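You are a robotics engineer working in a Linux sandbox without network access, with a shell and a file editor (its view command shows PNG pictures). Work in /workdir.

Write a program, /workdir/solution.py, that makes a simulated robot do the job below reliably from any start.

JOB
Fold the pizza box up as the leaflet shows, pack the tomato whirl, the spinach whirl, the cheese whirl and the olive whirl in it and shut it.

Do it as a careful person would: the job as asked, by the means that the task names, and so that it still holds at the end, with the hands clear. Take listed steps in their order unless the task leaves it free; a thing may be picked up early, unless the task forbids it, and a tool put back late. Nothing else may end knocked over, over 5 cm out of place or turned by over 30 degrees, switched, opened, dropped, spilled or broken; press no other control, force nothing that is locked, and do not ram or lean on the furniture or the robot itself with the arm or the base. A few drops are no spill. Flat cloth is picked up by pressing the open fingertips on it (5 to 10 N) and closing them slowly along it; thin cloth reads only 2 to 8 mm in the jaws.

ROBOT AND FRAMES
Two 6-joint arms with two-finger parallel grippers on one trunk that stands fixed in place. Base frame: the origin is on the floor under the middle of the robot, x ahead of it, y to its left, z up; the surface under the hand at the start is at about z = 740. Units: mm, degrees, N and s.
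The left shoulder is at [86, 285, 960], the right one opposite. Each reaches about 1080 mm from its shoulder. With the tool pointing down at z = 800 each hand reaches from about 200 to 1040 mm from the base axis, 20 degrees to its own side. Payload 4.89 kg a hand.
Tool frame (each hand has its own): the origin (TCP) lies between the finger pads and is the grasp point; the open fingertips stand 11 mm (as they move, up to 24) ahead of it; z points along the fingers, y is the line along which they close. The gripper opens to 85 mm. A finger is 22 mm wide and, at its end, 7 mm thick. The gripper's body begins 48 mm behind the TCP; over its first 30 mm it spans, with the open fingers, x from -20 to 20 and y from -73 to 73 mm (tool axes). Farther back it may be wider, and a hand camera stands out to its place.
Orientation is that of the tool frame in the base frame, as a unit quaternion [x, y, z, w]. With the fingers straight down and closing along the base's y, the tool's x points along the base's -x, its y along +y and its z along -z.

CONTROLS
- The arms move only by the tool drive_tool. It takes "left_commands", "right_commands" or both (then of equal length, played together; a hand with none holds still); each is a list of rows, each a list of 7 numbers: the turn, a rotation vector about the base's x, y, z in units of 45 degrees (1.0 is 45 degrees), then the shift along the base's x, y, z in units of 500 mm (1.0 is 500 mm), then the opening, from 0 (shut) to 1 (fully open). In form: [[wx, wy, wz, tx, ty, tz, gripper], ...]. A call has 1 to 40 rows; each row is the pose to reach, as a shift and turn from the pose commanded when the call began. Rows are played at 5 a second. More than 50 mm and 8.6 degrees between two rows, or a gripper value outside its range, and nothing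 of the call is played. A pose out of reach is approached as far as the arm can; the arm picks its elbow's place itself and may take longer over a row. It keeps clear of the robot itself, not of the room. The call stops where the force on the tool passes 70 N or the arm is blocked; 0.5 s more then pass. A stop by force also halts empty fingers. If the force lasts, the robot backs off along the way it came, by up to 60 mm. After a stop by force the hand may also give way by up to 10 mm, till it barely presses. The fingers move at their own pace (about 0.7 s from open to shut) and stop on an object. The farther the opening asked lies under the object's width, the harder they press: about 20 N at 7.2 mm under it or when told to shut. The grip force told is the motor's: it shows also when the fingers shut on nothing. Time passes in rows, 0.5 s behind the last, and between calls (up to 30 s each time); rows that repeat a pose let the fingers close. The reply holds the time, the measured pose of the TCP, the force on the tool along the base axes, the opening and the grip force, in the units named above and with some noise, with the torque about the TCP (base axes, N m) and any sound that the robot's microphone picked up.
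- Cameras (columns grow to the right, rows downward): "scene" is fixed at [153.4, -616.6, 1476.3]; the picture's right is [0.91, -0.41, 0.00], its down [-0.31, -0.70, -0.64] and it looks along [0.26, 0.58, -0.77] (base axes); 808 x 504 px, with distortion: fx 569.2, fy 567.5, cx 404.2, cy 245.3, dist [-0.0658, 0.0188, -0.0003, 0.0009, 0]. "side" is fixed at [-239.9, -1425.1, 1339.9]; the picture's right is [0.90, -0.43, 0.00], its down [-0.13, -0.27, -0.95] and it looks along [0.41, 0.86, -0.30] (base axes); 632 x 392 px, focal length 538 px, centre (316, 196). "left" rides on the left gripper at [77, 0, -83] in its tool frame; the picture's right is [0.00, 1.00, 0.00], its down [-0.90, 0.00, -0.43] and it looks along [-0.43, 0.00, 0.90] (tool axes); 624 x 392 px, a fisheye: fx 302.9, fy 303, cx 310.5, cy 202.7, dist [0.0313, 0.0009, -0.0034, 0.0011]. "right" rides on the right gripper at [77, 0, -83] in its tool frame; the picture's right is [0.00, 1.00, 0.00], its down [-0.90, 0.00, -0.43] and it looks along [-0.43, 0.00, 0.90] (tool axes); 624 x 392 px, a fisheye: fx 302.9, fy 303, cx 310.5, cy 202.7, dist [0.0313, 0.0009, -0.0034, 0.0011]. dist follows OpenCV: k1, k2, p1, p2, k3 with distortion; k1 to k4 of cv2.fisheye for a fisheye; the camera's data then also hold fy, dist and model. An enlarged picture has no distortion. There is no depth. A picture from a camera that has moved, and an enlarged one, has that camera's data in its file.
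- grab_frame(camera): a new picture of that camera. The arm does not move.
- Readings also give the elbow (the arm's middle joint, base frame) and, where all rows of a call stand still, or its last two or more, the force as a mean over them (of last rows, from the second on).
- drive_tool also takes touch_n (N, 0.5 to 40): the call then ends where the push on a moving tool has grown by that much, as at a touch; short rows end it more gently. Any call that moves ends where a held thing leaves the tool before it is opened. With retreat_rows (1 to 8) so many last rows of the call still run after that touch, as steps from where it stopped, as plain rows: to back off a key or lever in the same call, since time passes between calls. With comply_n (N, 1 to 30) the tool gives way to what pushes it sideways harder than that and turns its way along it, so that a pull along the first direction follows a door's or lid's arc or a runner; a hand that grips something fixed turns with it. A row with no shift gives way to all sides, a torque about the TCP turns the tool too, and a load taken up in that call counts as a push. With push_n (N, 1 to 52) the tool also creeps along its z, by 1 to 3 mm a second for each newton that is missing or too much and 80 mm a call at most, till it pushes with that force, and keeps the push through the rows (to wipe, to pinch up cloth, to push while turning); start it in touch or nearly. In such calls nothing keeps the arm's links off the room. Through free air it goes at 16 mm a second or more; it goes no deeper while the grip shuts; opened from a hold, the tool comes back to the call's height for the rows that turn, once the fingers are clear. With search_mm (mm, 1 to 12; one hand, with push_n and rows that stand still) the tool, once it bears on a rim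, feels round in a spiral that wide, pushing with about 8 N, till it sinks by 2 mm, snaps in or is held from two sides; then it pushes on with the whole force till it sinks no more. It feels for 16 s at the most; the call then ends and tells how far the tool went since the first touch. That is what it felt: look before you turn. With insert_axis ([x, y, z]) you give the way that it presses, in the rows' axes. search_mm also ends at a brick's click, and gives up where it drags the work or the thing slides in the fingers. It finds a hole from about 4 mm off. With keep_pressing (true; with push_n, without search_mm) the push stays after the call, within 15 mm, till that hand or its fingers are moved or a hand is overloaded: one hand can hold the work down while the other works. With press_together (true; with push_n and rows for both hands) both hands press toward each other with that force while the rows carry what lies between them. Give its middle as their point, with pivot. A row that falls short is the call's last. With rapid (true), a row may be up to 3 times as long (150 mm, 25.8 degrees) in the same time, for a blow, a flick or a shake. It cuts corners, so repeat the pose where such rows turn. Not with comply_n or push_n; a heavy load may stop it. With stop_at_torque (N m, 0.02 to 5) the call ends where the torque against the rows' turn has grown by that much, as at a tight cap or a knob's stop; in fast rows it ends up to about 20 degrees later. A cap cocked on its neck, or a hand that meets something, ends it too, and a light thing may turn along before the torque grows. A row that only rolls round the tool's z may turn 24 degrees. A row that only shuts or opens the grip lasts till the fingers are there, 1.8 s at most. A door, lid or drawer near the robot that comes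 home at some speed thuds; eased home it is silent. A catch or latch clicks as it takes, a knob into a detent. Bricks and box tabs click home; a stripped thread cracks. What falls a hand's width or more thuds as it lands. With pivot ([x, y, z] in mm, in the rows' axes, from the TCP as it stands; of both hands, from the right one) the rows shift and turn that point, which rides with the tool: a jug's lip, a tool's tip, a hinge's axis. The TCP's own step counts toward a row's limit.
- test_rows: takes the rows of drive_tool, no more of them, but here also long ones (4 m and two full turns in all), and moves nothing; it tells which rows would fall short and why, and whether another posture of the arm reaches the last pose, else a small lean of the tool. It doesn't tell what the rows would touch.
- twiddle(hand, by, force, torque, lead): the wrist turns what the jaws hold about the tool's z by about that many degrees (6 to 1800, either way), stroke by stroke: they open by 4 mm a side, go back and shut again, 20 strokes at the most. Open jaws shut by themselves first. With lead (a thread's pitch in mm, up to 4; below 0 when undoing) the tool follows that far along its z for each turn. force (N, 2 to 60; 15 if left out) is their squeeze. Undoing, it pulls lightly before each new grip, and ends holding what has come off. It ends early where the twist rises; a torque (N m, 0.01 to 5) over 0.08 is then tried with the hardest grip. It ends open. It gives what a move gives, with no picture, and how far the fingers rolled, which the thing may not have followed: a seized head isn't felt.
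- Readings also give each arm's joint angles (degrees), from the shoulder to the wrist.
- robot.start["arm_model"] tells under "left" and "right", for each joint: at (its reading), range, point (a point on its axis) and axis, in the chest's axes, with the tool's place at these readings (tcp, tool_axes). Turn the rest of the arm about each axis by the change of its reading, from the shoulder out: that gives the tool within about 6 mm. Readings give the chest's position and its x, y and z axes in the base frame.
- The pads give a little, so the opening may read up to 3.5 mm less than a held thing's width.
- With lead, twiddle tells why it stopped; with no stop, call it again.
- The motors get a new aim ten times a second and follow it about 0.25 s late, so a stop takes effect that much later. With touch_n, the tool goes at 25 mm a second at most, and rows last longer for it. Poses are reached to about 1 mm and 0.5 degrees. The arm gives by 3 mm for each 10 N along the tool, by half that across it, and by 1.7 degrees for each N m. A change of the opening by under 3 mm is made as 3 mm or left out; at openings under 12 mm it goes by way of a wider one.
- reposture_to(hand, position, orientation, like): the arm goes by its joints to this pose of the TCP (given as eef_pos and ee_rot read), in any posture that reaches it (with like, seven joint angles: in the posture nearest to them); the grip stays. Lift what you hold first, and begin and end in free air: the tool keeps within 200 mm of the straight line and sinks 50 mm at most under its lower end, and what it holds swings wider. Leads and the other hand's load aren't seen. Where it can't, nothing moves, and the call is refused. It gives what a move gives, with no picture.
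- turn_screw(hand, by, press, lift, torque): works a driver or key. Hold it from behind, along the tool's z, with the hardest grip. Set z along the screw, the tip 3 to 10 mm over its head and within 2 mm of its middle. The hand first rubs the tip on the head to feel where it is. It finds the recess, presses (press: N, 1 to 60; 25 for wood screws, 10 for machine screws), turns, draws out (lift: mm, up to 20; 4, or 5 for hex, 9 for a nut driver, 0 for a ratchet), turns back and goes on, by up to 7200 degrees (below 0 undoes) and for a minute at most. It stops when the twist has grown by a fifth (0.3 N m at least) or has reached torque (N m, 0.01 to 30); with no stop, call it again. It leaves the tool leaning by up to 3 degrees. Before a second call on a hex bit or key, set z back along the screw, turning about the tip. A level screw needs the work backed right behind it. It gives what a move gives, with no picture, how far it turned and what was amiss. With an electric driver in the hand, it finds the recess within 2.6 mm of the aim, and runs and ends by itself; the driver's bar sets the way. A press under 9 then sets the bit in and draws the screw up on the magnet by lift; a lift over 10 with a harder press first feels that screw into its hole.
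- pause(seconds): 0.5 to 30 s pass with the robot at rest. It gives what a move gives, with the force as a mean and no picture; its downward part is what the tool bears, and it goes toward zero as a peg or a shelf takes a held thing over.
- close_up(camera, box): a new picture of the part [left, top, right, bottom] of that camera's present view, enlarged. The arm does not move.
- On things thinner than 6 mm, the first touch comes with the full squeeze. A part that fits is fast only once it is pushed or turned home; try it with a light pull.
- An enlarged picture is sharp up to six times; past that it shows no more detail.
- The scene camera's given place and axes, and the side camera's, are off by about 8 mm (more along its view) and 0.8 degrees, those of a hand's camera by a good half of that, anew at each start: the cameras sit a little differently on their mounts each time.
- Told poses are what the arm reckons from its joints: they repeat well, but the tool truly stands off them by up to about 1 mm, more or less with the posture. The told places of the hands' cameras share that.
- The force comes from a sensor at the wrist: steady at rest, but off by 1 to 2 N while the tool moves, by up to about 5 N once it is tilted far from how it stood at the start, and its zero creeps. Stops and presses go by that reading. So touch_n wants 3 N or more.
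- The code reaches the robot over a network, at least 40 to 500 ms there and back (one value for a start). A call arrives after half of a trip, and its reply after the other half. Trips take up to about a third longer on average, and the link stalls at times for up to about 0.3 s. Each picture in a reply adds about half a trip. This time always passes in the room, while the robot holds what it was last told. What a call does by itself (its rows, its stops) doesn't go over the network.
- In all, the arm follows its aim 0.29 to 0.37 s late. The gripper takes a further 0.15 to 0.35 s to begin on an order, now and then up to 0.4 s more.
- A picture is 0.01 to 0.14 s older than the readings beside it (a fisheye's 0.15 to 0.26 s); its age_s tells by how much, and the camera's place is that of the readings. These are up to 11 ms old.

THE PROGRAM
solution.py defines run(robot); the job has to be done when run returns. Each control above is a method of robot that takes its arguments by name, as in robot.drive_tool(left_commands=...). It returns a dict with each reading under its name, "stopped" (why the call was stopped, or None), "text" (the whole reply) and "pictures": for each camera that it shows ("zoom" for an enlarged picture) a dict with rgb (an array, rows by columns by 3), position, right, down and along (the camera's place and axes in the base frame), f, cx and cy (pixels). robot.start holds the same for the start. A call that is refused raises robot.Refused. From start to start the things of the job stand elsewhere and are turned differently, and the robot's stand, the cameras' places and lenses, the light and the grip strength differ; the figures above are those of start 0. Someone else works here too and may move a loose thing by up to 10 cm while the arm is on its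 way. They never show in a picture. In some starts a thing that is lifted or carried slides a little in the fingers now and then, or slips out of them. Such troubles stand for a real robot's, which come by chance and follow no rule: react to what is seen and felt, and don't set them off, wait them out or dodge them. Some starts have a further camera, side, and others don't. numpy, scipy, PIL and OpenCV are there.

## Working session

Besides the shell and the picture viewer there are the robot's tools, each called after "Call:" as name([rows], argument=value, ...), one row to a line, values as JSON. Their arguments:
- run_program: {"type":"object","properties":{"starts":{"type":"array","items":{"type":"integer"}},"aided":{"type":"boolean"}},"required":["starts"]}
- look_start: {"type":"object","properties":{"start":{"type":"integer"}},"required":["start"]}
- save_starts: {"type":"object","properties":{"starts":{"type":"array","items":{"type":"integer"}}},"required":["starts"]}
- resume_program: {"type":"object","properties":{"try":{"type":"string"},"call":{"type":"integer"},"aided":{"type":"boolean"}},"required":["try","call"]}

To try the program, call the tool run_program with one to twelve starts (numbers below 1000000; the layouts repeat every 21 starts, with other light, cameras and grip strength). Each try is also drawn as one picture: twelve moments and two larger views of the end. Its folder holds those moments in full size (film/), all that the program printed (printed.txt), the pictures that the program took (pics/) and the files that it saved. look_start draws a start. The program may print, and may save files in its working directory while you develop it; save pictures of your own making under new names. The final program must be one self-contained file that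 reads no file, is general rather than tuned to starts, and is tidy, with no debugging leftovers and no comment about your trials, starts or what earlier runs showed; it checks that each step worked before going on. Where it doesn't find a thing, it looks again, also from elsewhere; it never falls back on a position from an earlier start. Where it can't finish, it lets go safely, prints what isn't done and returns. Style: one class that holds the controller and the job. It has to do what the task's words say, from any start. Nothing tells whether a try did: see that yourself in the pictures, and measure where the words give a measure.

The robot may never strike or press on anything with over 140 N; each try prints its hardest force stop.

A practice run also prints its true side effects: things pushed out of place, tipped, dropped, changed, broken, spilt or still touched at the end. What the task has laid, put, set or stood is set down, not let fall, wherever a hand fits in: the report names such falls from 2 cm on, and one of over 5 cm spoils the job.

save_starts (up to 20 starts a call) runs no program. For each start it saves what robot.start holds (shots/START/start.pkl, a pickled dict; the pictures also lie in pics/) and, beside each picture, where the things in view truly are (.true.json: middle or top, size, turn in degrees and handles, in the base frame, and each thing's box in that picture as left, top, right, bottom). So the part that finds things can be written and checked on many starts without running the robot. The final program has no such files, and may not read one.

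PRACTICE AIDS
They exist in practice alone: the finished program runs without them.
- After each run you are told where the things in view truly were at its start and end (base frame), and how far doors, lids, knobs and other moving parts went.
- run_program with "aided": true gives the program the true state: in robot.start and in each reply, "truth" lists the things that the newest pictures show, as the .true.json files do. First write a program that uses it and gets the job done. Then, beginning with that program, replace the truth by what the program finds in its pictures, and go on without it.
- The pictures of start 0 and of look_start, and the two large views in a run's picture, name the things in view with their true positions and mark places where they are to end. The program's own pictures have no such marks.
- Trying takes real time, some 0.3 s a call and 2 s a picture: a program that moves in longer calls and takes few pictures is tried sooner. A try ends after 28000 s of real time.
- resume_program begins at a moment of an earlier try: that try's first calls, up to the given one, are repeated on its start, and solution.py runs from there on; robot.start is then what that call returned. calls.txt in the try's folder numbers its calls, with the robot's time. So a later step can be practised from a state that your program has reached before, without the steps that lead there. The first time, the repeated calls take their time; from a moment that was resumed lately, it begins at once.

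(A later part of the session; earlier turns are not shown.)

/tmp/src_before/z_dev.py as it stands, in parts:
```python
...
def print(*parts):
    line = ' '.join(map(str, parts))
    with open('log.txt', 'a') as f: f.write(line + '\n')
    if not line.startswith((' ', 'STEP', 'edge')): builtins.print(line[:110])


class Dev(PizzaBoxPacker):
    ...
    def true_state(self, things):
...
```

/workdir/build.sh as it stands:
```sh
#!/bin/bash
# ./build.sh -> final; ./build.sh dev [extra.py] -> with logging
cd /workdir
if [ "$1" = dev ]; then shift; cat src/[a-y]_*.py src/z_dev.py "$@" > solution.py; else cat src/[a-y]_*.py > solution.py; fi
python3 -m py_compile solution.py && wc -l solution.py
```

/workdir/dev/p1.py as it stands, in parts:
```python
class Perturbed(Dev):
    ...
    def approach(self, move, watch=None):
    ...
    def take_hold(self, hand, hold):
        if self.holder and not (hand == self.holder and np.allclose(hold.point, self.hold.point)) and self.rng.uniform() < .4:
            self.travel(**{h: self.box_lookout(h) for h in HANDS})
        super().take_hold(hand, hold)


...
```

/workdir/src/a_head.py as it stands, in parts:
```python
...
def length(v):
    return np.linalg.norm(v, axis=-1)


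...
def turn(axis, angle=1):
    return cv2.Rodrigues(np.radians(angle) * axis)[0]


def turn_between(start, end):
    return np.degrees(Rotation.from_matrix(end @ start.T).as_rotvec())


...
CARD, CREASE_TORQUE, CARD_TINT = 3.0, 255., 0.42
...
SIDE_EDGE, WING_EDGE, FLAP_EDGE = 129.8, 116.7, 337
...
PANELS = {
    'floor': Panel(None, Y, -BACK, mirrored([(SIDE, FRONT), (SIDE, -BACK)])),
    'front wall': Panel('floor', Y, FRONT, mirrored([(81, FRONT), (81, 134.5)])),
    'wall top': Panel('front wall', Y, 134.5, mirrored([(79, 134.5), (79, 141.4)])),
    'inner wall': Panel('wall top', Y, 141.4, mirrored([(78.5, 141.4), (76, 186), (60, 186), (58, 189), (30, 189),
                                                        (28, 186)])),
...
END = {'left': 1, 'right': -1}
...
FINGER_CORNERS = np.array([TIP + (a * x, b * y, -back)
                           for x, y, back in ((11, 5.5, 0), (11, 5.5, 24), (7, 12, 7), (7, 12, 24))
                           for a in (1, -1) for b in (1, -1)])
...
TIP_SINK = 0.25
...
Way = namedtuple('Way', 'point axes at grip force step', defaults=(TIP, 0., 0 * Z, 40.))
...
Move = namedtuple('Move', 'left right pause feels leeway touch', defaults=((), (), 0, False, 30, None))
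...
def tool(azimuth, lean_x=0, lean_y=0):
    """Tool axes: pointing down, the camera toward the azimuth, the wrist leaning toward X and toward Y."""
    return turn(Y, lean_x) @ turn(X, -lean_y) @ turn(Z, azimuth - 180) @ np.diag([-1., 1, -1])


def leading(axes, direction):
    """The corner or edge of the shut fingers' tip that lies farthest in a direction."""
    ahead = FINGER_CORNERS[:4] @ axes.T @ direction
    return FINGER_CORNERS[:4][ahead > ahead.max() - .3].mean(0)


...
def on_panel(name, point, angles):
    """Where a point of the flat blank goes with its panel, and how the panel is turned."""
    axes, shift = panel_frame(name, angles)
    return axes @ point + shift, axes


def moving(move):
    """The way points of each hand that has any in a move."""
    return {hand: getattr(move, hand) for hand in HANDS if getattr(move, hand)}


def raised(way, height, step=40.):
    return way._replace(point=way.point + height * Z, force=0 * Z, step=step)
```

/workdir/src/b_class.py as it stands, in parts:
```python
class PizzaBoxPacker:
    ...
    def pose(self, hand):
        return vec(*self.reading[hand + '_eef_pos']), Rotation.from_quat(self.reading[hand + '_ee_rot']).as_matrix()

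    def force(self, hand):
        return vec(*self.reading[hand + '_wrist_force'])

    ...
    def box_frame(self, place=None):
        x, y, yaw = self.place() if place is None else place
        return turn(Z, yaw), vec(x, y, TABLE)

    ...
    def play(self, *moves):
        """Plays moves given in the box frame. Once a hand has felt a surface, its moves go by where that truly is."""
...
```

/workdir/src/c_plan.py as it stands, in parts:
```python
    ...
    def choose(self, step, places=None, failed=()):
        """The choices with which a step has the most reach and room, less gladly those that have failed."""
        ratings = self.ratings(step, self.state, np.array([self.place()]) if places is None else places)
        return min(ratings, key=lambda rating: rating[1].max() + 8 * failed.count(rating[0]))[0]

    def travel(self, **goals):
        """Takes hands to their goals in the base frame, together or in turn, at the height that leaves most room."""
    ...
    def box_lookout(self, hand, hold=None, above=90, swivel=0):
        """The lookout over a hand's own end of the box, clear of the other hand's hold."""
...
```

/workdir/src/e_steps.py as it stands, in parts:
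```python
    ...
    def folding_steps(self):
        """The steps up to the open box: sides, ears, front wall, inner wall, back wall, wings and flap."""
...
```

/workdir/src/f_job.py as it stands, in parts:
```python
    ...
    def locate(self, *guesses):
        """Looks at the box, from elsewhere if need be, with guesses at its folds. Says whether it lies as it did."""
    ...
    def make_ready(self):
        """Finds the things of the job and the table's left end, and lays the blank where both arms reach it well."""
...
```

```bash
cd /workdir && cat > dev/k15.py <<'E'
def trial(job, name, edge, hand, lean):
    panel = PANELS[name]
    axes = tool(90 * END[hand], 0, lean * END[hand])
    at = leading(axes, -panel.outward - Z)

    def push(angle=0, out=0, squeeze=0, bend=0, step=40):
        point, turned = on_panel(name, edge + out * panel.outward - TIP_SINK * Z, {name: angle})
        return Way(point, axes, at, force=turned @ (squeeze * panel.outward), step=step)
    beside = raised(push(out=8), .8, 8)
    meet = [raised(beside, 12), beside, raised(push(out=2), .6, 4), push(step=2)]
    on_card = raised(push(out=-62), CARD + TIP_SINK, 3)._replace(force=5 * Z)
    feel = Move(**{hand: [raised(on_card, 15), raised(on_card, 8), on_card]}, feels=True)
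    back = Move(**{hand: [raised(push(0, 8), 1), raised(push(0, 8), 15)]})
    sq = lambda n: push(squeeze=n, step=2.5)
    M = lambda *w, **k: Move(**{hand: list(w)}, **k)
    for label, moves in (('quick14', [M(raised(on_card, 10), *meet, sq(14))]),
                         ('steps', [M(raised(on_card, 10), *meet[:2]), M(meet[2]), M(meet[3]), *(M(sq(n)) for n in (3, 6, 9, 12, 15, 18, 22))]),
                         ('quick0', [M(raised(on_card, 10), *meet), M(sq(14))]),
                         ('quick5', [M(raised(on_card, 10), *meet, sq(5)), M(sq(14))]),
                         ('dwell', [M(raised(on_card, 10), *meet[:2], *[meet[1]] * 3, *meet[2:], sq(14))])):
        job.rec = []
        job.play(feel, *moves, back)
        r = job.rec
        print(' T', name, hand, lean, label, 'card %.1f F%.1f' % (r[0][0][2], r[0][1][2]), *('| in %.1f z %.1f N %.1f Fz %.1f t%.1f o%.1f' % (q[0] @ -panel.outward, q[0][2], q[1] @ panel.outward, q[1][2], q[3], q[4]) for q in r[1:-1]))


class Exp(Dev):
    verbose = False
    rec = []

    def go(self, move):
        super().go(move)
        axes, origin = self.box_frame()
        for hand in moving(move):
            way = getattr(move, hand)[-1]; p, R = self.pose(hand)
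            self.rec.append(((p + R @ way.at - way.point) @ axes, self.force(hand) @ axes, self.true_state(self.truth), length(turn_between(R, way.axes)), self.reading[hand + '_opening']))


def run(robot):
    job = Exp(robot)
    job.make_ready()
    steps = {s.name: s for s in job.folding_steps()}
    for name in ('far wing', 'far side', 'near side'):
        step = steps[name]
        ch = job.choose(step)
        hand = ch['hand']
        edge = step.planner.args[1][hand][0]
        holder, hold, moves = step.planner(job.state, **ch)
        try:
            job.take_hold(holder, hold)
            job.approach(moves[0])
            trial(job, name, edge, hand, ch['lean'])
        except Trouble as t:
            print('GAVE UP', name, t)
        job.travel(**{hand: job.box_lookout(hand, job.hold)})
        job.locate()
E
./build.sh dev dev/k15.py; grep -E '^ (fit|T )|^STEP' runs/069_start643/log.txt | cut -c1-110 | sed -n 18,42p
```

```text
1517 solution.py
 T near_wing right 0 22 -0.4 0.2 2.7 1.7 17.9 0.9 21.3 -0.7 5.1 0.2
 T near_wing right 0 22 -0.8 -0.1 2.6 1.3 17.6 1.0 22.2 -0.7 3.9 0.2
 T near_wing right 0 22 0 -0.1 2.8 1.1 16.8 1.0 21.2 -0.1 5.1 0.1
 T near_wing right 0 22 -0.4 -0.2 2.7 1.2 16.7 0.4 21.5 -0.1 4.3 0.1
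 T near_wing right 0 22 -0.8 0.0 2.9 1.3 16.7 -0.1 21.1 -0.6 4.0 0.1
STEP far wing #87 hand=right lean=0 swing=0 t179
 T far_wing right 0 14 0 -0.2 3.6 3.2 4.5 6.6 1.1 1.7 0.1 0.1
 T far_wing right 0 14 -0.4 -0.1 3.5 3.6 3.6 7.2 1.6 3.1 0.1 0.2
 T far_wing right 0 14 -0.8 -0.0 2.8 3.7 4.4 7.4 1.7 3.9 0.1 0.1
 T far_wing right 0 22 0 -0.1 6.3 3.2 4.8 9.1 2.3 4.5 0.1 0.2
 T far_wing right 0 22 -0.4 0.0 6.2 3.5 4.7 8.5 1.4 3.7 0.1 0.1
 T far_wing right 0 22 -0.8 -0.1 5.6 4.0 5.4 9.9 3.3 5.4 0.0 0.2
 T far_wing right 0 22 0 -0.0 5.8 3.0 4.7 8.9 2.7 5.2 0.1 0.1
 T far_wing right 0 22 -0.4 -0.0 5.8 3.2 4.8 9.1 1.8 3.8 0.1 0.1
 T far_wing right 0 22 -0.8 -0.2 5.5 4.1 4.4 10.9 3.5 5.3 0.0 0.2
 T far_wing right 0 22 0 0.1 6.0 2.9 5.5 9.1 2.5 3.4 0.1 0.2
 T far_wing right 0 22 -0.4 -0.1 5.7 3.6 5.0 9.5 2.2 5.0 0.1 0.2
 T far_wing right 0 22 -0.8 -0.2 5.2 4.0 5.5 11.1 3.0 6.4 0.0 0.1
STEP far side #137 hand=left lean=0 swing=0 t283
 fit#140 0.96 [705.7  67.    0.3] err [-0.5  0.2  0.3]  t288
 fit#145 0.92 [705.7  67.5   0.3] err [-0.5  0.7  0.3]  t294
 T far_side left 0 14 0 -0.4 1.4 0.5 12.0 0.2 14.5 -0.7 3.5 0.1
 T far_side left 0 14 -0.4 -0.4 1.5 0.9 11.9 2.3 15.6 -0.4 3.2 0.1
 T far_side left 0 14 -0.8 -0.6 1.5 1.3 12.6 2.9 15.6 -0.4 2.7 0.1
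 T far_side left 0 22 0 -0.4 2.0 0.4 18.0 3.0 21.9 -0.2 3.4 0.1
```

Call:
run_program(starts=[643,630,420], aided=true)

```text
start 643: the program ran to its end; ended at 253 s after 143 calls; force stops 0; side effects: pizza box is still touched; picture: runs/070_start643/film.png
truly, at the start (base frame, mm): pizza box middle [784.0, 66.0, 741.0], turned -178.0 degrees; tomato whirl middle [792.0, 393.0, 761.0], turned -64.0 degrees; pizza box inside top [784.0, 65.0, 743.0], turned -178.0 degrees; spinach whirl middle [754.0, 470.0, 761.0], turned 6.0 degrees; cheese whirl middle [712.0, 353.0, 761.0], turned 76.0 degrees; olive whirl middle [673.0, 430.0, 761.0], turned 146.0 degrees; pizza box right back ear middle [681.0, -47.0, 741.0], turned to 0.0 degrees (shut 90.0, open 0.0); pizza box right side middle [678.0, 63.0, 741.0], turned to 0.0 degrees (shut 90.0, open 0.0); pizza box right lid wing middle [695.0, -156.0, 741.0], turned to 0.0 degrees (shut 90.0, open 0.0); pizza box back wall middle [787.0, -44.0, 741.0], turned to -0.0 degrees (shut 90.0, open 0.0); pizza box right front ear middle [675.0, 176.0, 741.0], turned to -0.0 degrees (shut 90.0, open 0.0); pizza box lid middle [790.0, -150.0, 741.0], turned to 0.0 degrees (shut 90.0, open 0.0); cooling board middle [733.0, 411.0, 745.0], turned -64.0 degrees; pizza box front wall middle [780.0, 177.0, 741.0], turned to -0.0 degrees (shut 90.0, open 0.0); pizza box lid flap middle [793.0, -251.0, 741.0], turned to 0.0 degrees (shut 90.0, open 0.0); pizza box wall top middle [779.0, 205.0, 741.0], turned to -0.0 degrees (shut 90.0, open 0.0)
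truly, at the end (base frame, mm): pizza box middle [708.0, 67.0, 741.0], turned -180.0 degrees; tomato whirl middle [792.0, 393.0, 761.0], turned -64.0 degrees; pizza box inside top [708.0, 66.0, 743.0], turned -180.0 degrees; spinach whirl middle [754.0, 470.0, 761.0], turned 6.0 degrees; cheese whirl middle [712.0, 353.0, 761.0], turned 76.0 degrees; olive whirl middle [673.0, 430.0, 761.0], turned 146.0 degrees; pizza box front wall middle [708.0, 178.0, 742.0], turned to 0.1 degrees (shut 90.0, open 0.0); pizza box wall top middle [708.0, 205.0, 742.0], turned to 0.4 degrees (shut 90.0, open 0.0); pizza box inner wall middle [708.0, 232.0, 742.0], turned to -0.0 degrees (shut 90.0, open 0.0); pizza box right front ear middle [602.0, 180.0, 742.0], turned to 0.1 degrees (shut 90.0, open 0.0); pizza box left front ear middle [813.0, 180.0, 742.0], turned to 0.2 degrees (shut 90.0, open 0.0); pizza box right side middle [602.0, 67.0, 742.0], turned to 1.3 degrees (shut 90.0, open 0.0); pizza box left side middle [814.0, 67.0, 742.0], turned to 0.2 degrees (shut 90.0, open 0.0); pizza box lid middle [708.0, -149.0, 742.0], turned to -0.1 degrees (shut 90.0, open 0.0); pizza box back wall middle [708.0, -43.0, 742.0], turned to 0.1 degrees (shut 90.0, open 0.0); pizza box right lid wing middle [613.0, -152.0, 742.0], turned to 0.5 degrees (shut 90.0, open 0.0)
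truly, parts that move: pizza box right back ear turns from 90 (shut) to 0 (open) degrees: 0 at the start, 0 to 0.2 on the way, 0.2 at the end; pizza box right side turns from 90 (shut) to 0 (open) degrees: 0 at the start, 0 to 1.9 on the way, 1.3 at the end; pizza box right lid wing turns from 90 (shut) to 0 (open) degrees: 0 at the start, 0 to 0.5 on the way, 0.5 at the end; pizza box back wall turns from 90 (shut) to 0 (open) degrees: -0 at the start, -0.3 to 0.3 on the way, 0.1 at the end; pizza box right front ear turns from 90 (shut) to 0 (open) degrees: -0 at the start, -0 to 0.1 on the way, 0.1 at the end; pizza box lid turns from 90 (shut) to 0 (open) degrees: 0 at the start, -0.3 to 0.3 on the way, -0.1 at the end; pizza box front wall turns from 90 (shut) to 0 (open) degrees: -0 at the start, -0 to 0.1 on the way, 0.1 at the end; pizza box lid flap turns from 90 (shut) to 0 (open) degrees: 0 at the start, 0 to 0.2 on the way, 0.2 at the end

start 630: the program ran to its end; ended at 259 s after 133 calls; force stops 0; side effects: pizza box is still touched; picture: runs/070_start630/film.png
truly, at the start (base frame, mm): pizza box middle [422.0, -52.0, 741.0], turned 170.0 degrees; tomato whirl middle [551.0, 178.0, 761.0], turned -112.0 degrees; pizza box inside top [422.0, -54.0, 743.0], turned 170.0 degrees; spinach whirl middle [583.0, 257.0, 761.0], turned -42.0 degrees; cheese whirl middle [468.0, 211.0, 761.0], turned 28.0 degrees; olive whirl middle [500.0, 291.0, 761.0], turned 98.0 degrees; pizza box left side middle [526.0, -71.0, 741.0], turned to 0.0 degrees (shut 90.0, open 0.0); pizza box left back ear middle [506.0, -180.0, 741.0], turned to 0.0 degrees (shut 90.0, open 0.0); pizza box back wall middle [402.0, -161.0, 741.0],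 turned to -0.0 degrees (shut 90.0, open 0.0); box leaflet middle [753.0, 11.0, 873.0], turned -91.0 degrees; pizza box left front ear middle [546.0, 39.0, 741.0], turned to -0.0 degrees (shut 90.0, open 0.0); pizza box left lid wing middle [477.0, -285.0, 741.0], turned to 0.0 degrees (shut 90.0, open 0.0); pizza box lid middle [383.0, -265.0, 741.0], turned to -0.0 degrees (shut 90.0, open 0.0); pizza box front wall middle [442.0, 57.0, 741.0], turned to -0.0 degrees (shut 90.0, open 0.0); pizza box wall top middle [447.0, 83.0, 741.0], turned to -0.0 degrees (shut 90.0, open 0.0); pizza box right side middle [318.0, -33.0, 741.0], turned to 0.0 degrees (shut 90.0, open 0.0)
truly, at the end (base frame, mm): pizza box middle [411.0, -65.0, 741.0], turned 178.0 degrees; tomato whirl middle [551.0, 178.0, 761.0], turned -112.0 degrees; pizza box inside top [411.0, -66.0, 743.0], turned 178.0 degrees; spinach whirl middle [583.0, 257.0, 761.0], turned -42.0 degrees; cheese whirl middle [468.0, 211.0, 761.0], turned 28.0 degrees; olive whirl middle [500.0, 291.0, 761.0], turned 98.0 degrees; pizza box front wall middle [416.0, 46.0, 742.0], turned to 0.1 degrees (shut 90.0, open 0.0); pizza box wall top middle [417.0, 73.0, 742.0], turned to 0.4 degrees (shut 90.0, open 0.0); pizza box inner wall middle [418.0, 100.0, 742.0], turned to -0.0 degrees (shut 90.0, open 0.0); pizza box right front ear middle [310.0, 52.0, 742.0], turned to 0.1 degrees (shut 90.0, open 0.0); pizza box left front ear middle [521.0, 43.0, 742.0], turned to 0.0 degrees (shut 90.0, open 0.0); pizza box right side middle [305.0, -60.0, 742.0], turned to 1.3 degrees (shut 90.0, open 0.0); pizza box left side middle [517.0, -69.0, 742.0], turned to 0.5 degrees (shut 90.0, open 0.0); pizza box lid middle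 [402.0, -281.0, 742.0], turned to -0.2 degrees (shut 90.0, open 0.0); pizza box back wall middle [406.0, -175.0, 742.0], turned to 0.1 degrees (shut 90.0, open 0.0); pizza box right lid wing middle [306.0, -280.0, 742.0], turned to 0.5 degrees (shut 90.0, open 0.0)
truly, parts that move: pizza box left side turns from 90 (shut) to 0 (open) degrees: 0 at the start, 0 to 0.6 on the way, 0.5 at the end; pizza box left back ear turns from 90 (shut) to 0 (open) degrees: 0 at the start, 0 to 0.3 on the way, 0.3 at the end; pizza box back wall turns from 90 (shut) to 0 (open) degrees: -0 at the start, -0.2 to 0.4 on the way, 0.1 at the end; pizza box left front ear turns from 90 (shut) to 0 (open) degrees: -0 at the start, -0 to 0.1 on the way, 0 at the end; pizza box left lid wing turns from 90 (shut) to 0 (open) degrees: 0 at the start, 0 to 1 on the way, 1 at the end; pizza box lid turns from 90 (shut) to 0 (open) degrees: -0 at the start, -0.5 to 0.2 on the way, -0.2 at the end; pizza box front wall turns from 90 (shut) to 0 (open) degrees: -0 at the start, -0 to 0.1 on the way, 0.1 at the end; pizza box wall top turns from 90 (shut) to 0 (open) degrees: -0 at the start, -0 to 0.5 on the way, 0.4 at the end

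start 420: the program ran to its end; ended at 259 s after 141 calls; force stops 0; side effects: pizza box is still touched; picture: runs/070_start420/film.png
truly, at the start (base frame, mm): pizza box middle [422.0, -52.0, 741.0], turned 170.0 degrees; tomato whirl middle [551.0, 178.0, 761.0], turned -112.0 degrees; pizza box inside top [422.0, -54.0, 743.0], turned 170.0 degrees; spinach whirl middle [583.0, 257.0, 761.0], turned -42.0 degrees; cheese whirl middle [468.0, 211.0, 761.0], turned 28.0 degrees; olive whirl middle [500.0, 291.0, 761.0], turned 98.0 degrees; pizza box left side middle [526.0, -71.0, 741.0], turned to 0.0 degrees (shut 90.0, open 0.0); pizza box left back ear middle [506.0, -180.0, 741.0], turned to 0.0 degrees (shut 90.0, open 0.0); box leaflet middle [753.0, 11.0, 873.0], turned -91.0 degrees; pizza box back wall middle [402.0, -161.0, 741.0], turned to -0.0 degrees (shut 90.0, open 0.0); pizza box left front ear middle [546.0, 39.0, 741.0], turned to -0.0 degrees (shut 90.0, open 0.0); cooling board middle [525.0, 234.0, 745.0], turned -112.0 degrees; pizza box left lid wing middle [477.0, -285.0, 741.0], turned to 0.0 degrees (shut 90.0, open 0.0); pizza box front wall middle [442.0, 57.0, 741.0], turned to -0.0 degrees (shut 90.0, open 0.0); pizza box lid middle [383.0, -265.0, 741.0], turned to -0.0 degrees (shut 90.0, open 0.0); pizza box wall top middle [447.0, 83.0, 741.0], turned to -0.0 degrees (shut 90.0, open 0.0)
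truly, at the end (base frame, mm): pizza box middle [406.0, -67.0, 741.0], turned -180.0 degrees; tomato whirl middle [551.0, 178.0, 761.0], turned -112.0 degrees; pizza box inside top [406.0, -69.0, 743.0], turned -180.0 degrees; spinach whirl middle [583.0, 257.0, 761.0], turned -42.0 degrees; cheese whirl middle [468.0, 211.0, 761.0], turned 28.0 degrees; olive whirl middle [500.0, 291.0, 761.0], turned 98.0 degrees; pizza box front wall middle [406.0, 44.0, 742.0], turned to 0.1 degrees (shut 90.0, open 0.0); pizza box wall top middle [406.0, 71.0, 742.0], turned to 0.5 degrees (shut 90.0, open 0.0); pizza box inner wall middle [405.0, 98.0, 742.0], turned to -0.0 degrees (shut 90.0, open 0.0); pizza box right front ear middle [300.0, 45.0, 742.0], turned to 0.1 degrees (shut 90.0, open 0.0); pizza box left front ear middle [511.0, 46.0, 742.0], turned to 0.1 degrees (shut 90.0, open 0.0); pizza box right side middle [300.0, -67.0, 742.0], turned to 1.3 degrees (shut 90.0, open 0.0); pizza box left side middle [512.0, -67.0, 742.0], turned to 0.2 degrees (shut 90.0, open 0.0); pizza box lid middle [407.0, -283.0, 742.0], turned to -0.1 degrees (shut 90.0, open 0.0); pizza box back wall middle [406.0, -178.0, 742.0], turned to 0.1 degrees (shut 90.0, open 0.0); pizza box right lid wing middle [311.0, -287.0, 742.0], turned to 0.5 degrees (shut 90.0, open 0.0)
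truly, parts that move: pizza box left side turns from 90 (shut) to 0 (open) degrees: 0 at the start, 0 to 0.6 on the way, 0.2 at the end; pizza box left back ear turns from 90 (shut) to 0 (open) degrees: 0 at the start, 0 to 0.9 on the way, 0.9 at the end; pizza box back wall turns from 90 (shut) to 0 (open) degrees: -0 at the start, -0.2 to 0.4 on the way, 0.1 at the end; pizza box left front ear turns from 90 (shut) to 0 (open) degrees: -0 at the start, -0 to 0.1 on the way, 0.1 at the end; pizza box left lid wing turns from 90 (shut) to 0 (open) degrees: 0 at the start, 0 to 0.9 on the way, 0.9 at the end; pizza box front wall turns from 90 (shut) to 0 (open) degrees: -0 at the start, -0 to 0.1 on the way, 0.1 at the end; pizza box lid turns from 90 (shut) to 0 (open) degrees: -0 at the start, -0.4 to 0.2 on the way, -0.1 at the end; pizza box wall top turns from 90 (shut) to 0 (open) degrees: -0 at the start, -0 to 0.6 on the way, 0.5 at the end
```

```bash
cd /workdir; for r in runs/070_*; do echo $r; grep -E '^ T|GAVE' $r/log.txt | sed 's/^ T //; s/ o[0-9.-]*//g; s/ in / /g; s/ z / /g; s/ N / N/g; s/ Fz / /g; s/ t[0-9.]*//g' ; done
```

```text
runs/070_start420
far wing right 0 quick14 card -0.2 F5.1 | 0.5 0.6 N12.5 3.1
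far wing right 0 steps card -0.1 F4.3 | -0.6 -0.2 N-0.1 0.5 | -0.8 0.1 N0.6 0.1 | -0.7 0.3 N1.9 1.4 | -0.3 0.3 N4.0 1.5 | -0.2 0.2 N7.2 2.7 | -0.0 0.1 N9.5 1.8 | 0.2 0.3 N11.4 1.3 | 0.3 0.4 N13.3 2.8 | 0.7 0.4 N16.2 1.8 | 1.4 0.4 N20.6 3.4
far wing right 0 quick0 card -0.1 F4.7 | -0.9 0.3 N2.3 1.2 | 0.3 0.3 N13.1 3.5
far wing right 0 quick5 card -0.2 F5.6 | -0.6 0.3 N4.6 3.5 | 0.4 0.5 N12.9 3.4
far wing right 0 dwell card -0.3 F6.1 | 0.3 0.4 N12.8 3.6
far side left 0 quick14 card -0.3 F6.7 | 0.7 0.6 N16.2 1.7
far side left 0 steps card -0.4 F4.9 | 0.8 0.8 N-0.3 0.3 | 0.6 0.7 N-0.1 -0.7 | -0.8 1.0 N3.7 -0.4 | -0.5 1.1 N6.5 0.0 | -0.3 0.9 N8.2 0.7 | -0.0 1.0 N10.3 -0.5 | 0.3 1.0 N13.3 -0.4 | 0.8 0.9 N16.8 0.8 | 0.9 0.9 N17.7 0.3 | 1.2 0.8 N21.0 -0.4
far side left 0 quick0 card -0.2 F4.0 | -0.9 0.4 N4.1 0.6 | 0.7 0.9 N14.3 0.8
far side left 0 quick5 card -0.2 F5.0 | -0.2 1.1 N9.2 -1.0 | 0.7 1.4 N16.5 -0.1
far side left 0 dwell card -0.1 F4.5 | 4.7 3.0 N4.4 8.1
near side right 0 quick14 card -0.2 F5.7 | 1.6 -0.5 N12.2 -0.1
near side right 0 steps card 0.0 F5.0 | 0.4 -0.4 N-0.3 0.3 | 0.6 -0.2 N-0.3 0.1 | 0.4 -0.2 N0.5 0.5 | 0.7 -0.2 N3.3 0.0 | 1.1 -0.2 N6.6 1.0 | 1.3 -0.3 N7.3 1.0 | 1.8 -0.4 N11.1 0.2 | 2.2 -0.5 N14.0 0.0 | 2.2 -0.4 N14.7 0.2 | 2.7 -0.4 N17.8 0.8
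near side right 0 quick0 card -0.2 F7.7 | 0.6 -0.5 N0.6 0.1 | 1.1 -0.9 N12.0 0.6
near side right 0 quick5 card -0.1 F7.4 | 1.4 -1.1 N4.1 -0.1 | 1.9 -0.9 N11.4 0.1
near side right 0 dwell card -0.3 F7.3 | 1.5 -1.0 N11.4 0.2
runs/070_start630
far wing right 0 quick14 card -0.0 F6.0 | 0.5 0.7 N13.0 3.1
far wing right 0 steps card 0.1 F5.2 | -0.2 0.7 N0.2 1.0 | 0.4 -0.2 N0.3 1.2 | -0.7 0.5 N2.6 1.6 | -0.3 0.5 N5.2 1.0 | -0.3 0.5 N5.9 3.2 | 0.1 0.7 N10.0 1.5 | 0.4 0.6 N12.6 3.7 | 0.4 0.6 N12.7 3.5 | 1.0 0.5 N16.0 2.6 | 1.2 0.3 N19.4 4.6
far wing right 0 quick0 card 0.1 F6.7 | -0.9 0.5 N1.3 1.9 | 0.4 0.6 N12.8 4.0
far wing right 0 quick5 card 0.1 F6.6 | -0.4 0.6 N6.0 3.1 | 0.4 0.7 N12.0 3.8
far wing right 0 dwell card -0.0 F7.4 | 0.2 0.4 N13.4 4.1
far side left 0 quick14 card -0.6 F3.9 | 0.9 0.4 N10.7 0.3
far side left 0 steps card -0.8 F2.8 | -0.0 0.4 N-0.3 0.2 | 0.2 0.4 N0.1 -0.5 | -0.3 0.6 N1.8 -0.6 | -0.1 0.5 N3.7 0.3 | 0.2 0.6 N5.7 -0.1 | 0.4 0.4 N7.2 2.4 | 0.8 0.3 N10.7 1.1 | 1.2 0.5 N14.2 0.2 | 1.4 0.5 N14.6 2.1 | 1.7 0.4 N18.4 1.0
far side left 0 quick0 card -0.8 F3.8 | -0.3 0.4 N1.8 1.5 | 1.0 0.4 N13.3 3.0
far side left 0 quick5 card -0.9 F5.3 | 0.1 0.2 N6.0 2.7 | 1.0 0.4 N13.9 2.1
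far side left 0 dwell card -0.9 F6.1 | 1.0 0.3 N13.2 2.0
near side right 0 quick14 card 0.1 F7.3 | -0.2 0.3 N16.1 2.9
near side right 0 steps card 0.1 F7.0 | 0.5 -0.3 N0.2 0.4 | 0.2 -0.6 N0.2 1.2 | -1.6 -0.1 N3.8 2.8 | -1.6 -0.1 N6.0 1.1 | -1.0 0.0 N10.6 1.4 | 0.2 0.4 N9.3 3.5 | -0.1 0.3 N13.9 2.4 | -0.2 0.3 N15.9 3.2 | -0.2 0.3 N20.1 4.0 | -0.0 0.3 N23.6 5.1
near side right 0 quick0 card 0.2 F8.1 | -1.6 -0.5 N6.4 3.6 | 0.6 0.3 N14.3 4.2
near side right 0 quick5 card 0.2 F7.9 | -0.2 0.2 N8.4 3.6 | 0.6 0.2 N13.8 2.7
near side right 0 dwell card -0.1 F9.3 | -1.5 -0.4 N20.1 4.2
runs/070_start643
far wing right 0 quick14 card -0.1 F5.1 | 0.6 0.6 N12.9 2.0
far wing right 0 steps card -0.3 F5.4 | -0.1 -0.2 N0.2 -0.3 | -0.4 0.7 N-0.2 0.3 | -0.7 0.7 N1.7 0.2 | -0.6 0.7 N2.8 1.5 | 0.0 0.7 N7.4 0.6 | 0.1 0.7 N8.3 1.8 | 0.5 0.8 N11.6 1.5 | 0.8 0.7 N14.1 1.3 | 1.1 0.6 N16.8 2.7 | 1.5 0.8 N20.8 1.3
far wing right 0 quick0 card -0.3 F4.6 | -0.7 0.9 N1.0 0.4 | 0.5 0.8 N13.7 1.1
far wing right 0 quick5 card -0.1 F4.7 | -0.2 0.9 N5.6 0.0 | 0.5 0.9 N11.9 0.6
far wing right 0 dwell card -0.1 F3.5 | 0.5 0.8 N12.4 0.0
far side left 0 quick14 card -0.5 F5.9 | 1.4 0.8 N10.8 0.5
far side left 0 steps card -0.6 F4.3 | -0.2 0.4 N0.0 0.1 | -0.7 0.3 N0.4 0.0 | -1.0 0.7 N0.7 1.5 | 0.3 0.5 N2.9 2.0 | 0.6 0.6 N5.1 1.4 | 0.8 0.4 N8.1 2.6 | 1.2 0.5 N11.2 1.6 | 1.3 0.3 N14.0 0.8 | 1.4 0.3 N14.6 2.4 | 2.3 0.6 N19.9 1.1
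far side left 0 quick0 card -0.3 F4.9 | -0.2 0.8 N0.1 -0.2 | 1.4 0.7 N12.4 0.7
far side left 0 quick5 card -0.7 F5.2 | 0.3 0.5 N3.0 1.2 | 1.4 0.9 N12.4 -0.2
far side left 0 dwell card -0.7 F3.9 | 1.3 1.0 N12.2 1.0
near side right 0 quick14 card -0.2 F3.5 | 1.6 0.8 N12.9 0.4
near side right 0 steps card -0.1 F3.1 | 0.4 0.8 N-0.1 0.1 | 0.8 0.9 N0.4 -0.2 | 0.5 1.0 N1.6 -0.3 | 0.7 0.8 N3.4 -1.1 | 1.0 1.0 N6.2 0.1 | 1.2 0.6 N8.8 0.2 | 1.6 0.9 N11.2 -0.5 | 2.0 0.9 N13.8 0.4 | 2.3 1.6 N16.0 -0.7 | 2.8 1.9 N19.7 0.2
near side right 0 quick0 card -0.2 F3.0 | 0.8 1.0 N0.9 0.2 | 2.2 1.3 N12.6 -0.2
near side right 0 quick5 card -0.1 F2.8 | 0.9 1.0 N3.5 0.3 | 2.0 1.3 N11.0 -0.6
near side right 0 dwell card -0.1 F3.0 | 2.2 1.0 N12.5 -0.8
```

```bash
cd /workdir && for s in 630 420; do grep -E '^ (fit|T )|^STEP' runs/069_start$s/log.txt | cut -c1-110 | sed -n '/STEP far side/,$p' | sed 's/  */ /g'; done
```

```text
STEP far side #146 hand=left lean=0 swing=0 t325
 fit#149 0.97 [417.1 -66.1 -3. ] err [ 0.1 0.7 -0.3] t330
 fit#154 0.94 [416.9 -66.8 -3. ] err [ 0.1 0. -0.3] t338
 T far_side left 0 14 0 -0.8 1.6 0.6 13.7 0.1 14.7 -1.3 5.0 0.1
 T far_side left 0 14 -0.4 -0.7 1.2 0.5 11.5 2.4 14.0 -1.1 3.5 0.1
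 T far_side left 0 14 -0.8 -1.0 1.1 1.3 11.8 4.8 14.0 0.1 2.8 0.1
 T far_side left 0 22 0 -0.8 1.9 0.3 18.8 2.8 21.8 -0.4 4.0 0.1
 T far_side left 0 22 -0.4 -0.8 1.9 0.7 17.2 4.1 22.3 -0.1 3.5 0.1
 T far_side left 0 22 -0.8 -0.8 2.2 1.1 17.8 2.7 22.0 -0.3 3.0 0.1
 T far_side left 0 22 0 -0.8 2.3 0.3 17.9 1.0 21.6 0.1 3.9 0.1
 T far_side left 0 22 -0.4 -0.7 2.3 0.6 17.0 2.9 21.4 -0.5 4.3 0.1
 T far_side left 0 22 -0.8 -0.9 2.4 1.3 16.8 3.3 21.4 -0.1 2.7 0.1
 T far_side left 0 22 0 -0.8 2.4 0.4 16.4 0.7 21.1 -0.3 5.3 0.1
 T far_side left 0 22 -0.4 -0.6 2.5 0.7 17.1 1.0 21.7 -0.5 4.1 0.1
 T far_side left 0 22 -0.8 -0.8 2.2 1.1 16.1 3.1 19.8 -0.1 3.8 0.1
STEP near side #204 hand=right lean=0 swing=0 t451
 fit#207 0.97 [415.5 -67.2 -1.7] err [0.7 0.2 0. ] t455
 fit#212 0.96 [416.3 -67.2 -1.8] err [ 0.9 0.2 -0.1] t462
 T near_side right 0 14 0 0.2 7.1 3.3 1.0 3.0 -0.1 -0.2 0.0 0.0
 T near_side right 0 14 -0.4 0.2 6.8 3.6 3.3 4.8 0.5 0.1 0.0 0.0
 T near_side right 0 14 -0.8 0.2 6.4 4.1 3.3 5.8 -0.2 -0.5 0.0 0.0
 T near_side right 0 22 0 0.2 10.8 3.5 1.9 2.7 -0.4 -0.8 0.0 0.0
 T near_side right 0 22 -0.4 0.2 10.9 3.8 1.9 2.9 0.3 -0.1 0.0 0.0
 T near_side right 0 22 -0.8 0.3 10.4 3.9 1.0 2.4 -0.1 -0.3 0.0 0.0
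 T near_side right 0 22 0 0.2 10.5 3.2 0.4 2.5 -0.2 -0.6 0.0 0.0
 T near_side right 0 22 -0.4 0.2 10.3 3.9 2.1 2.4 0.4 -0.5 0.0 0.0
 T near_side right 0 22 -0.8 0.1 10.7 4.3 1.7 2.4 -0.1 -0.4 0.0 0.0
 T near_side right 0 22 0 0.4 11.0 3.4 0.5 0.2 -0.1 -0.7 0.0 0.0
 T near_side right 0 22 -0.4 0.3 10.9 3.6 2.3 2.9 0.6 -0.7 0.0 0.0
 T near_side right 0 22 -0.8 0.4 10.3 4.0 0.9 1.7 0.4 -0.5 0.0 0.0
STEP far side #146 hand=left lean=0 swing=0 t312
 fit#149 0.97 [415.5 -65.7 -2.7] err [-0.5 0.9 -0.2] t316
 fit#154 0.93 [415.5 -65.2 -2.7] err [-0.9 1.4 -0.4] nw=0/1 t324
 T far_side left 0 14 0 -0.2 0.8 1.2 15.2 0.7 16.5 -1.0 5.1 0.1
 T far_side left 0 14 -0.4 0.0 4.3 3.5 4.2 7.1 0.1 0.6 0.1 0.1
 T far_side left 0 14 -0.8 0.1 4.7 3.7 4.3 6.6 0.1 1.0 0.1 0.1
 T far_side left 0 22 0 0.0 8.0 3.1 3.7 7.8 1.6 2.1 0.1 0.1
 T far_side left 0 22 -0.4 -0.2 7.5 3.5 5.1 8.7 1.0 2.4 0.1 0.1
 T far_side left 0 22 -0.8 -0.2 6.6 4.0 5.0 9.0 2.0 2.9 0.1 0.1
 T far_side left 0 22 0 -0.2 7.6 3.4 5.7 9.6 0.6 2.6 0.1 0.1
 T far_side left 0 22 -0.4 -0.1 7.7 3.8 3.8 8.5 1.0 2.1 0.1 0.1
 T far_side left 0 22 -0.8 -0.2 7.5 4.2 4.7 8.9 1.2 3.0 0.1 0.1
 T far_side left 0 22 0 -0.2 7.9 3.2 4.3 7.0 -0.2 1.5 0.1 0.1
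 T far_side left 0 22 -0.4 -0.2 7.5 3.8 4.2 9.1 1.8 2.2 0.1 0.1
 T far_side left 0 22 -0.8 -0.1 7.0 4.0 5.7 9.2 1.7 2.7 0.1 0.1
STEP near side #204 hand=right lean=0 swing=0 t433
 fit#207 0.97 [416.8 -66.6 -2.3] err [ 0. 1.2 -0.3] nw=0/1 t437
 fit#212 0.96 [416.9 -66.7 -2.3] err [ 0.1 1.1 -0.3] nw=0/1 t444
 T near_side right 0 14 0 0.0 6.7 3.2 1.6 2.9 -0.2 0.2 0.0 0.0
 T near_side right 0 14 -0.4 -0.1 6.8 3.7 1.6 4.0 -0.2 -0.3 0.0 0.0
 T near_side right 0 14 -0.8 0.0 6.5 4.0 2.8 5.6 -0.0 0.0 0.0 0.0
 T near_side right 0 22 0 0.1 10.8 3.2 1.4 2.9 -0.4 0.0 0.0 0.0
 T near_side right 0 22 -0.4 -0.1 10.1 3.7 1.8 3.1 0.1 -0.3 0.0 0.0
 T near_side right 0 22 -0.8 -0.2 2.0 1.4 21.7 1.3 22.7 0.1 3.2 0.0
 T near_side right 0 22 0 -0.1 11.4 3.4 0.2 4.4 -0.6 -0.4 0.0 0.0
 T near_side right 0 22 -0.4 -0.1 10.3 3.9 2.0 3.5 -0.0 -0.1 0.0 0.0
 T near_side right 0 22 -0.8 -0.2 2.8 1.1 21.0 1.1 23.0 -0.2 4.2 0.0
 T near_side right 0 22 0 -0.1 11.0 3.4 0.6 3.2 0.1 -0.2 0.0 0.0
 T near_side right 0 22 -0.4 -0.2 10.4 3.7 2.2 3.2 -0.1 -0.1 0.0 0.0
 T near_side right 0 22 -0.8 0.0 3.3 1.3 18.8 -0.1 23.3 0.5 4.5 0.0
```

```bash
cd /workdir && cat > dev/k16.py <<'E'
def meet_trial(job, label, name, edge, hand, lean=0, yaw=0, tilt=0, dz=0, steps=False, out0=-12, squeeze=8, shift=0, slow=1):
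    panel = PANELS[name]
    axes = turn(np.cross(Z, panel.outward), tilt) @ turn(Z, yaw) @ tool(90 * END[hand], 0, lean * END[hand])
    at = leading(axes, -panel.outward - Z)
    low = FINGER_CORNERS[:4] @ axes.T; base = at @ axes.T
    fix = (base[2] - low[:, 2].min()) * Z + panel.outward * ((base - low) @ panel.outward).max()

    def push(angle=0, out=0, squeeze=0, bend=0, step=40):
        point, turned = on_panel(name, edge + shift * Y + out * panel.outward + (dz - TIP_SINK) * Z, {name: angle})
        return Way(point + fix, axes, at, force=turned @ (squeeze * panel.outward), step=step / slow)
    beside = raised(push(out=8), .8, 8 / slow)
    meet = [raised(beside, 12), beside, raised(push(out=2), .6, 4 / slow), push(step=2)]
    on_card = raised(push(out=out0), CARD + TIP_SINK - dz, 3)._replace(force=5 * Z)
    feel = Move(**{hand: [raised(on_card, 15), raised(on_card, 8), on_card]}, feels=True)
    back = Move(**{hand: [raised(push(0, 8), 1), raised(push(0, 8), 15)]})
    sq = lambda n: push(squeeze=n, step=2.5)
    M = lambda *w, **k: Move(**{hand: list(w)}, **k)
    moves = [M(raised(on_card, 10), *meet[:2]), M(meet[2]), M(meet[3]), *(M(sq(n)) for n in (3, squeeze))] if steps else [M(raised(on_card, 10), *meet, sq(squeeze))]
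    job.rec = []
    try:
        job.play(feel, *moves, back)
    except Trouble as t:
        print(' TROUBLE', t)
    r = job.rec
    print(' T', label, 'card %.1f F%.1f' % (r[0][0][2], r[0][1][2]), *('| in %.1f z %.1f N %.1f Fz %.1f' % (q[0] @ -panel.outward, q[0][2], q[1] @ panel.outward, q[1][2]) + str(q[3]) for q in r[1:-1]))


_go = Dev.go
def go(self, move):
    _go(self, move)
    axes, origin = self.box_frame()
    for hand in moving(move):
        way = getattr(move, hand)[-1]; p, R = self.pose(hand)
        self.rec.append(((p + R @ way.at - way.point) @ axes, self.force(hand) @ axes, self.true_state(self.truth), turn_between(way.axes, R) @ axes))
Dev.go, Dev.verbose, Dev.rec = go, False, []


def go_on(job):
    name, hand = 'near side', 'right'
    step = job.steps[name]
    job.approach(step.planner(job.state, hand=hand, lean=0, swing=0).moves[0])
    T = partial(meet_trial, job, name=name, edge=-SIDE_EDGE * X, hand=hand)
    T('base'); T('steps', steps=True); T('base'); T('far feel', out0=-62); T('base'); T('high', dz=.8); T('base')
    T('slow', slow=3); T('base'); T('yaw4', yaw=4); T('base'); T('lean6', lean=6); T('base'); T('tilt-4', tilt=-4); T('base'); T('shift', shift=8); T('base')
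E
./res.sh dev/k16.py 069_start630:212; sed -n 210,216p runs/069_start630/calls.txt
```

```text
1529 solution.py
210 462.5 s drive_tool
211 462.8 s grab_frame
212 463.4 s grab_frame
213 467.5 s drive_tool
214 470.1 s drive_tool
215 473.2 s drive_tool
216 475.1 s drive_tool
```

Call:
resume_program(try="069_start630", call=212, aided=true)

```text
start 630: the program ran to its end; ended at 582 s after 56 calls; force stops 0; side effects: pizza box is still touched; picture: runs/071_start630/film.png
truly, at the start (base frame, mm): pizza box middle [422.0, -52.0, 741.0], turned 170.0 degrees; tomato whirl middle [551.0, 178.0, 761.0], turned -112.0 degrees; pizza box inside top [422.0, -54.0, 743.0], turned 170.0 degrees; spinach whirl middle [583.0, 257.0, 761.0], turned -42.0 degrees; cheese whirl middle [468.0, 211.0, 761.0], turned 28.0 degrees; olive whirl middle [500.0, 291.0, 761.0], turned 98.0 degrees; pizza box left side middle [526.0, -71.0, 741.0], turned to 0.0 degrees (shut 90.0, open 0.0); pizza box left back ear middle [506.0, -180.0, 741.0], turned to 0.0 degrees (shut 90.0, open 0.0); pizza box back wall middle [402.0, -161.0, 741.0], turned to -0.0 degrees (shut 90.0, open 0.0); box leaflet middle [753.0, 11.0, 873.0], turned -91.0 degrees; pizza box left front ear middle [546.0, 39.0, 741.0], turned to -0.0 degrees (shut 90.0, open 0.0); pizza box left lid wing middle [477.0, -285.0, 741.0], turned to 0.0 degrees (shut 90.0, open 0.0); pizza box lid middle [383.0, -265.0, 741.0], turned to -0.0 degrees (shut 90.0, open 0.0); pizza box front wall middle [442.0, 57.0, 741.0], turned to -0.0 degrees (shut 90.0, open 0.0); pizza box wall top middle [447.0, 83.0, 741.0], turned to -0.0 degrees (shut 90.0, open 0.0); pizza box right side middle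 [318.0, -33.0, 741.0], turned to 0.0 degrees (shut 90.0, open 0.0)
truly, at the end (base frame, mm): pizza box middle [416.0, -67.0, 741.0], turned 178.0 degrees; tomato whirl middle [551.0, 178.0, 761.0], turned -112.0 degrees; pizza box inside top [416.0, -69.0, 743.0], turned 178.0 degrees; spinach whirl middle [583.0, 257.0, 761.0], turned -42.0 degrees; cheese whirl middle [468.0, 211.0, 761.0], turned 28.0 degrees; olive whirl middle [500.0, 291.0, 761.0], turned 98.0 degrees; pizza box right side middle [310.0, -64.0, 741.0], turned to 0.0 degrees (shut 90.0, open 0.0); pizza box front wall middle [419.0, 43.0, 742.0], turned to 0.2 degrees (shut 90.0, open 0.0); pizza box wall top middle [420.0, 71.0, 742.0], turned to 0.3 degrees (shut 90.0, open 0.0); pizza box inner wall middle [420.0, 98.0, 742.0], turned to -0.0 degrees (shut 90.0, open 0.0); pizza box left front ear middle [524.0, 42.0, 742.0], turned to -0.0 degrees (shut 90.0, open 0.0); pizza box right back ear middle [307.0, -174.0, 742.0], turned to 0.3 degrees (shut 90.0, open 0.0); pizza box right front ear middle [313.0, 48.0, 742.0], turned to 0.1 degrees (shut 90.0, open 0.0); pizza box left side middle [521.0, -70.0, 742.0], turned to 0.9 degrees (shut 90.0, open 0.0); pizza box back wall middle [412.0, -178.0, 742.0], turned to 0.1 degrees (shut 90.0, open 0.0); pizza box left back ear middle [518.0, -181.0, 742.0], turned to 0.4 degrees (shut 90.0, open 0.0)
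truly, parts that move: pizza box left side turns from 90 (shut) to 0 (open) degrees: 0 at the start, 0 to 5.3 on the way, 0.9 at the end; pizza box left back ear turns from 90 (shut) to 0 (open) degrees: 0 at the start, 0 to 0.5 on the way, 0.4 at the end; pizza box back wall turns from 90 (shut) to 0 (open) degrees: -0 at the start, -0.2 to 0.4 on the way, 0.1 at the end; pizza box left front ear turns from 90 (shut) to 0 (open) degrees: -0 at the start, -0 to 0.1 on the way, -0 at the end; pizza box left lid wing turns from 90 (shut) to 0 (open) degrees: 0 at the start, 0 to 5.3 on the way, 1.3 at the end; pizza box lid turns from 90 (shut) to 0 (open) degrees: -0 at the start, -0.5 to 0.2 on the way, -0.2 at the end; pizza box front wall turns from 90 (shut) to 0 (open) degrees: -0 at the start, -0 to 0.2 on the way, 0.2 at the end; pizza box wall top turns from 90 (shut) to 0 (open) degrees: -0 at the start, -0 to 0.5 on the way, 0.3 at the end
```

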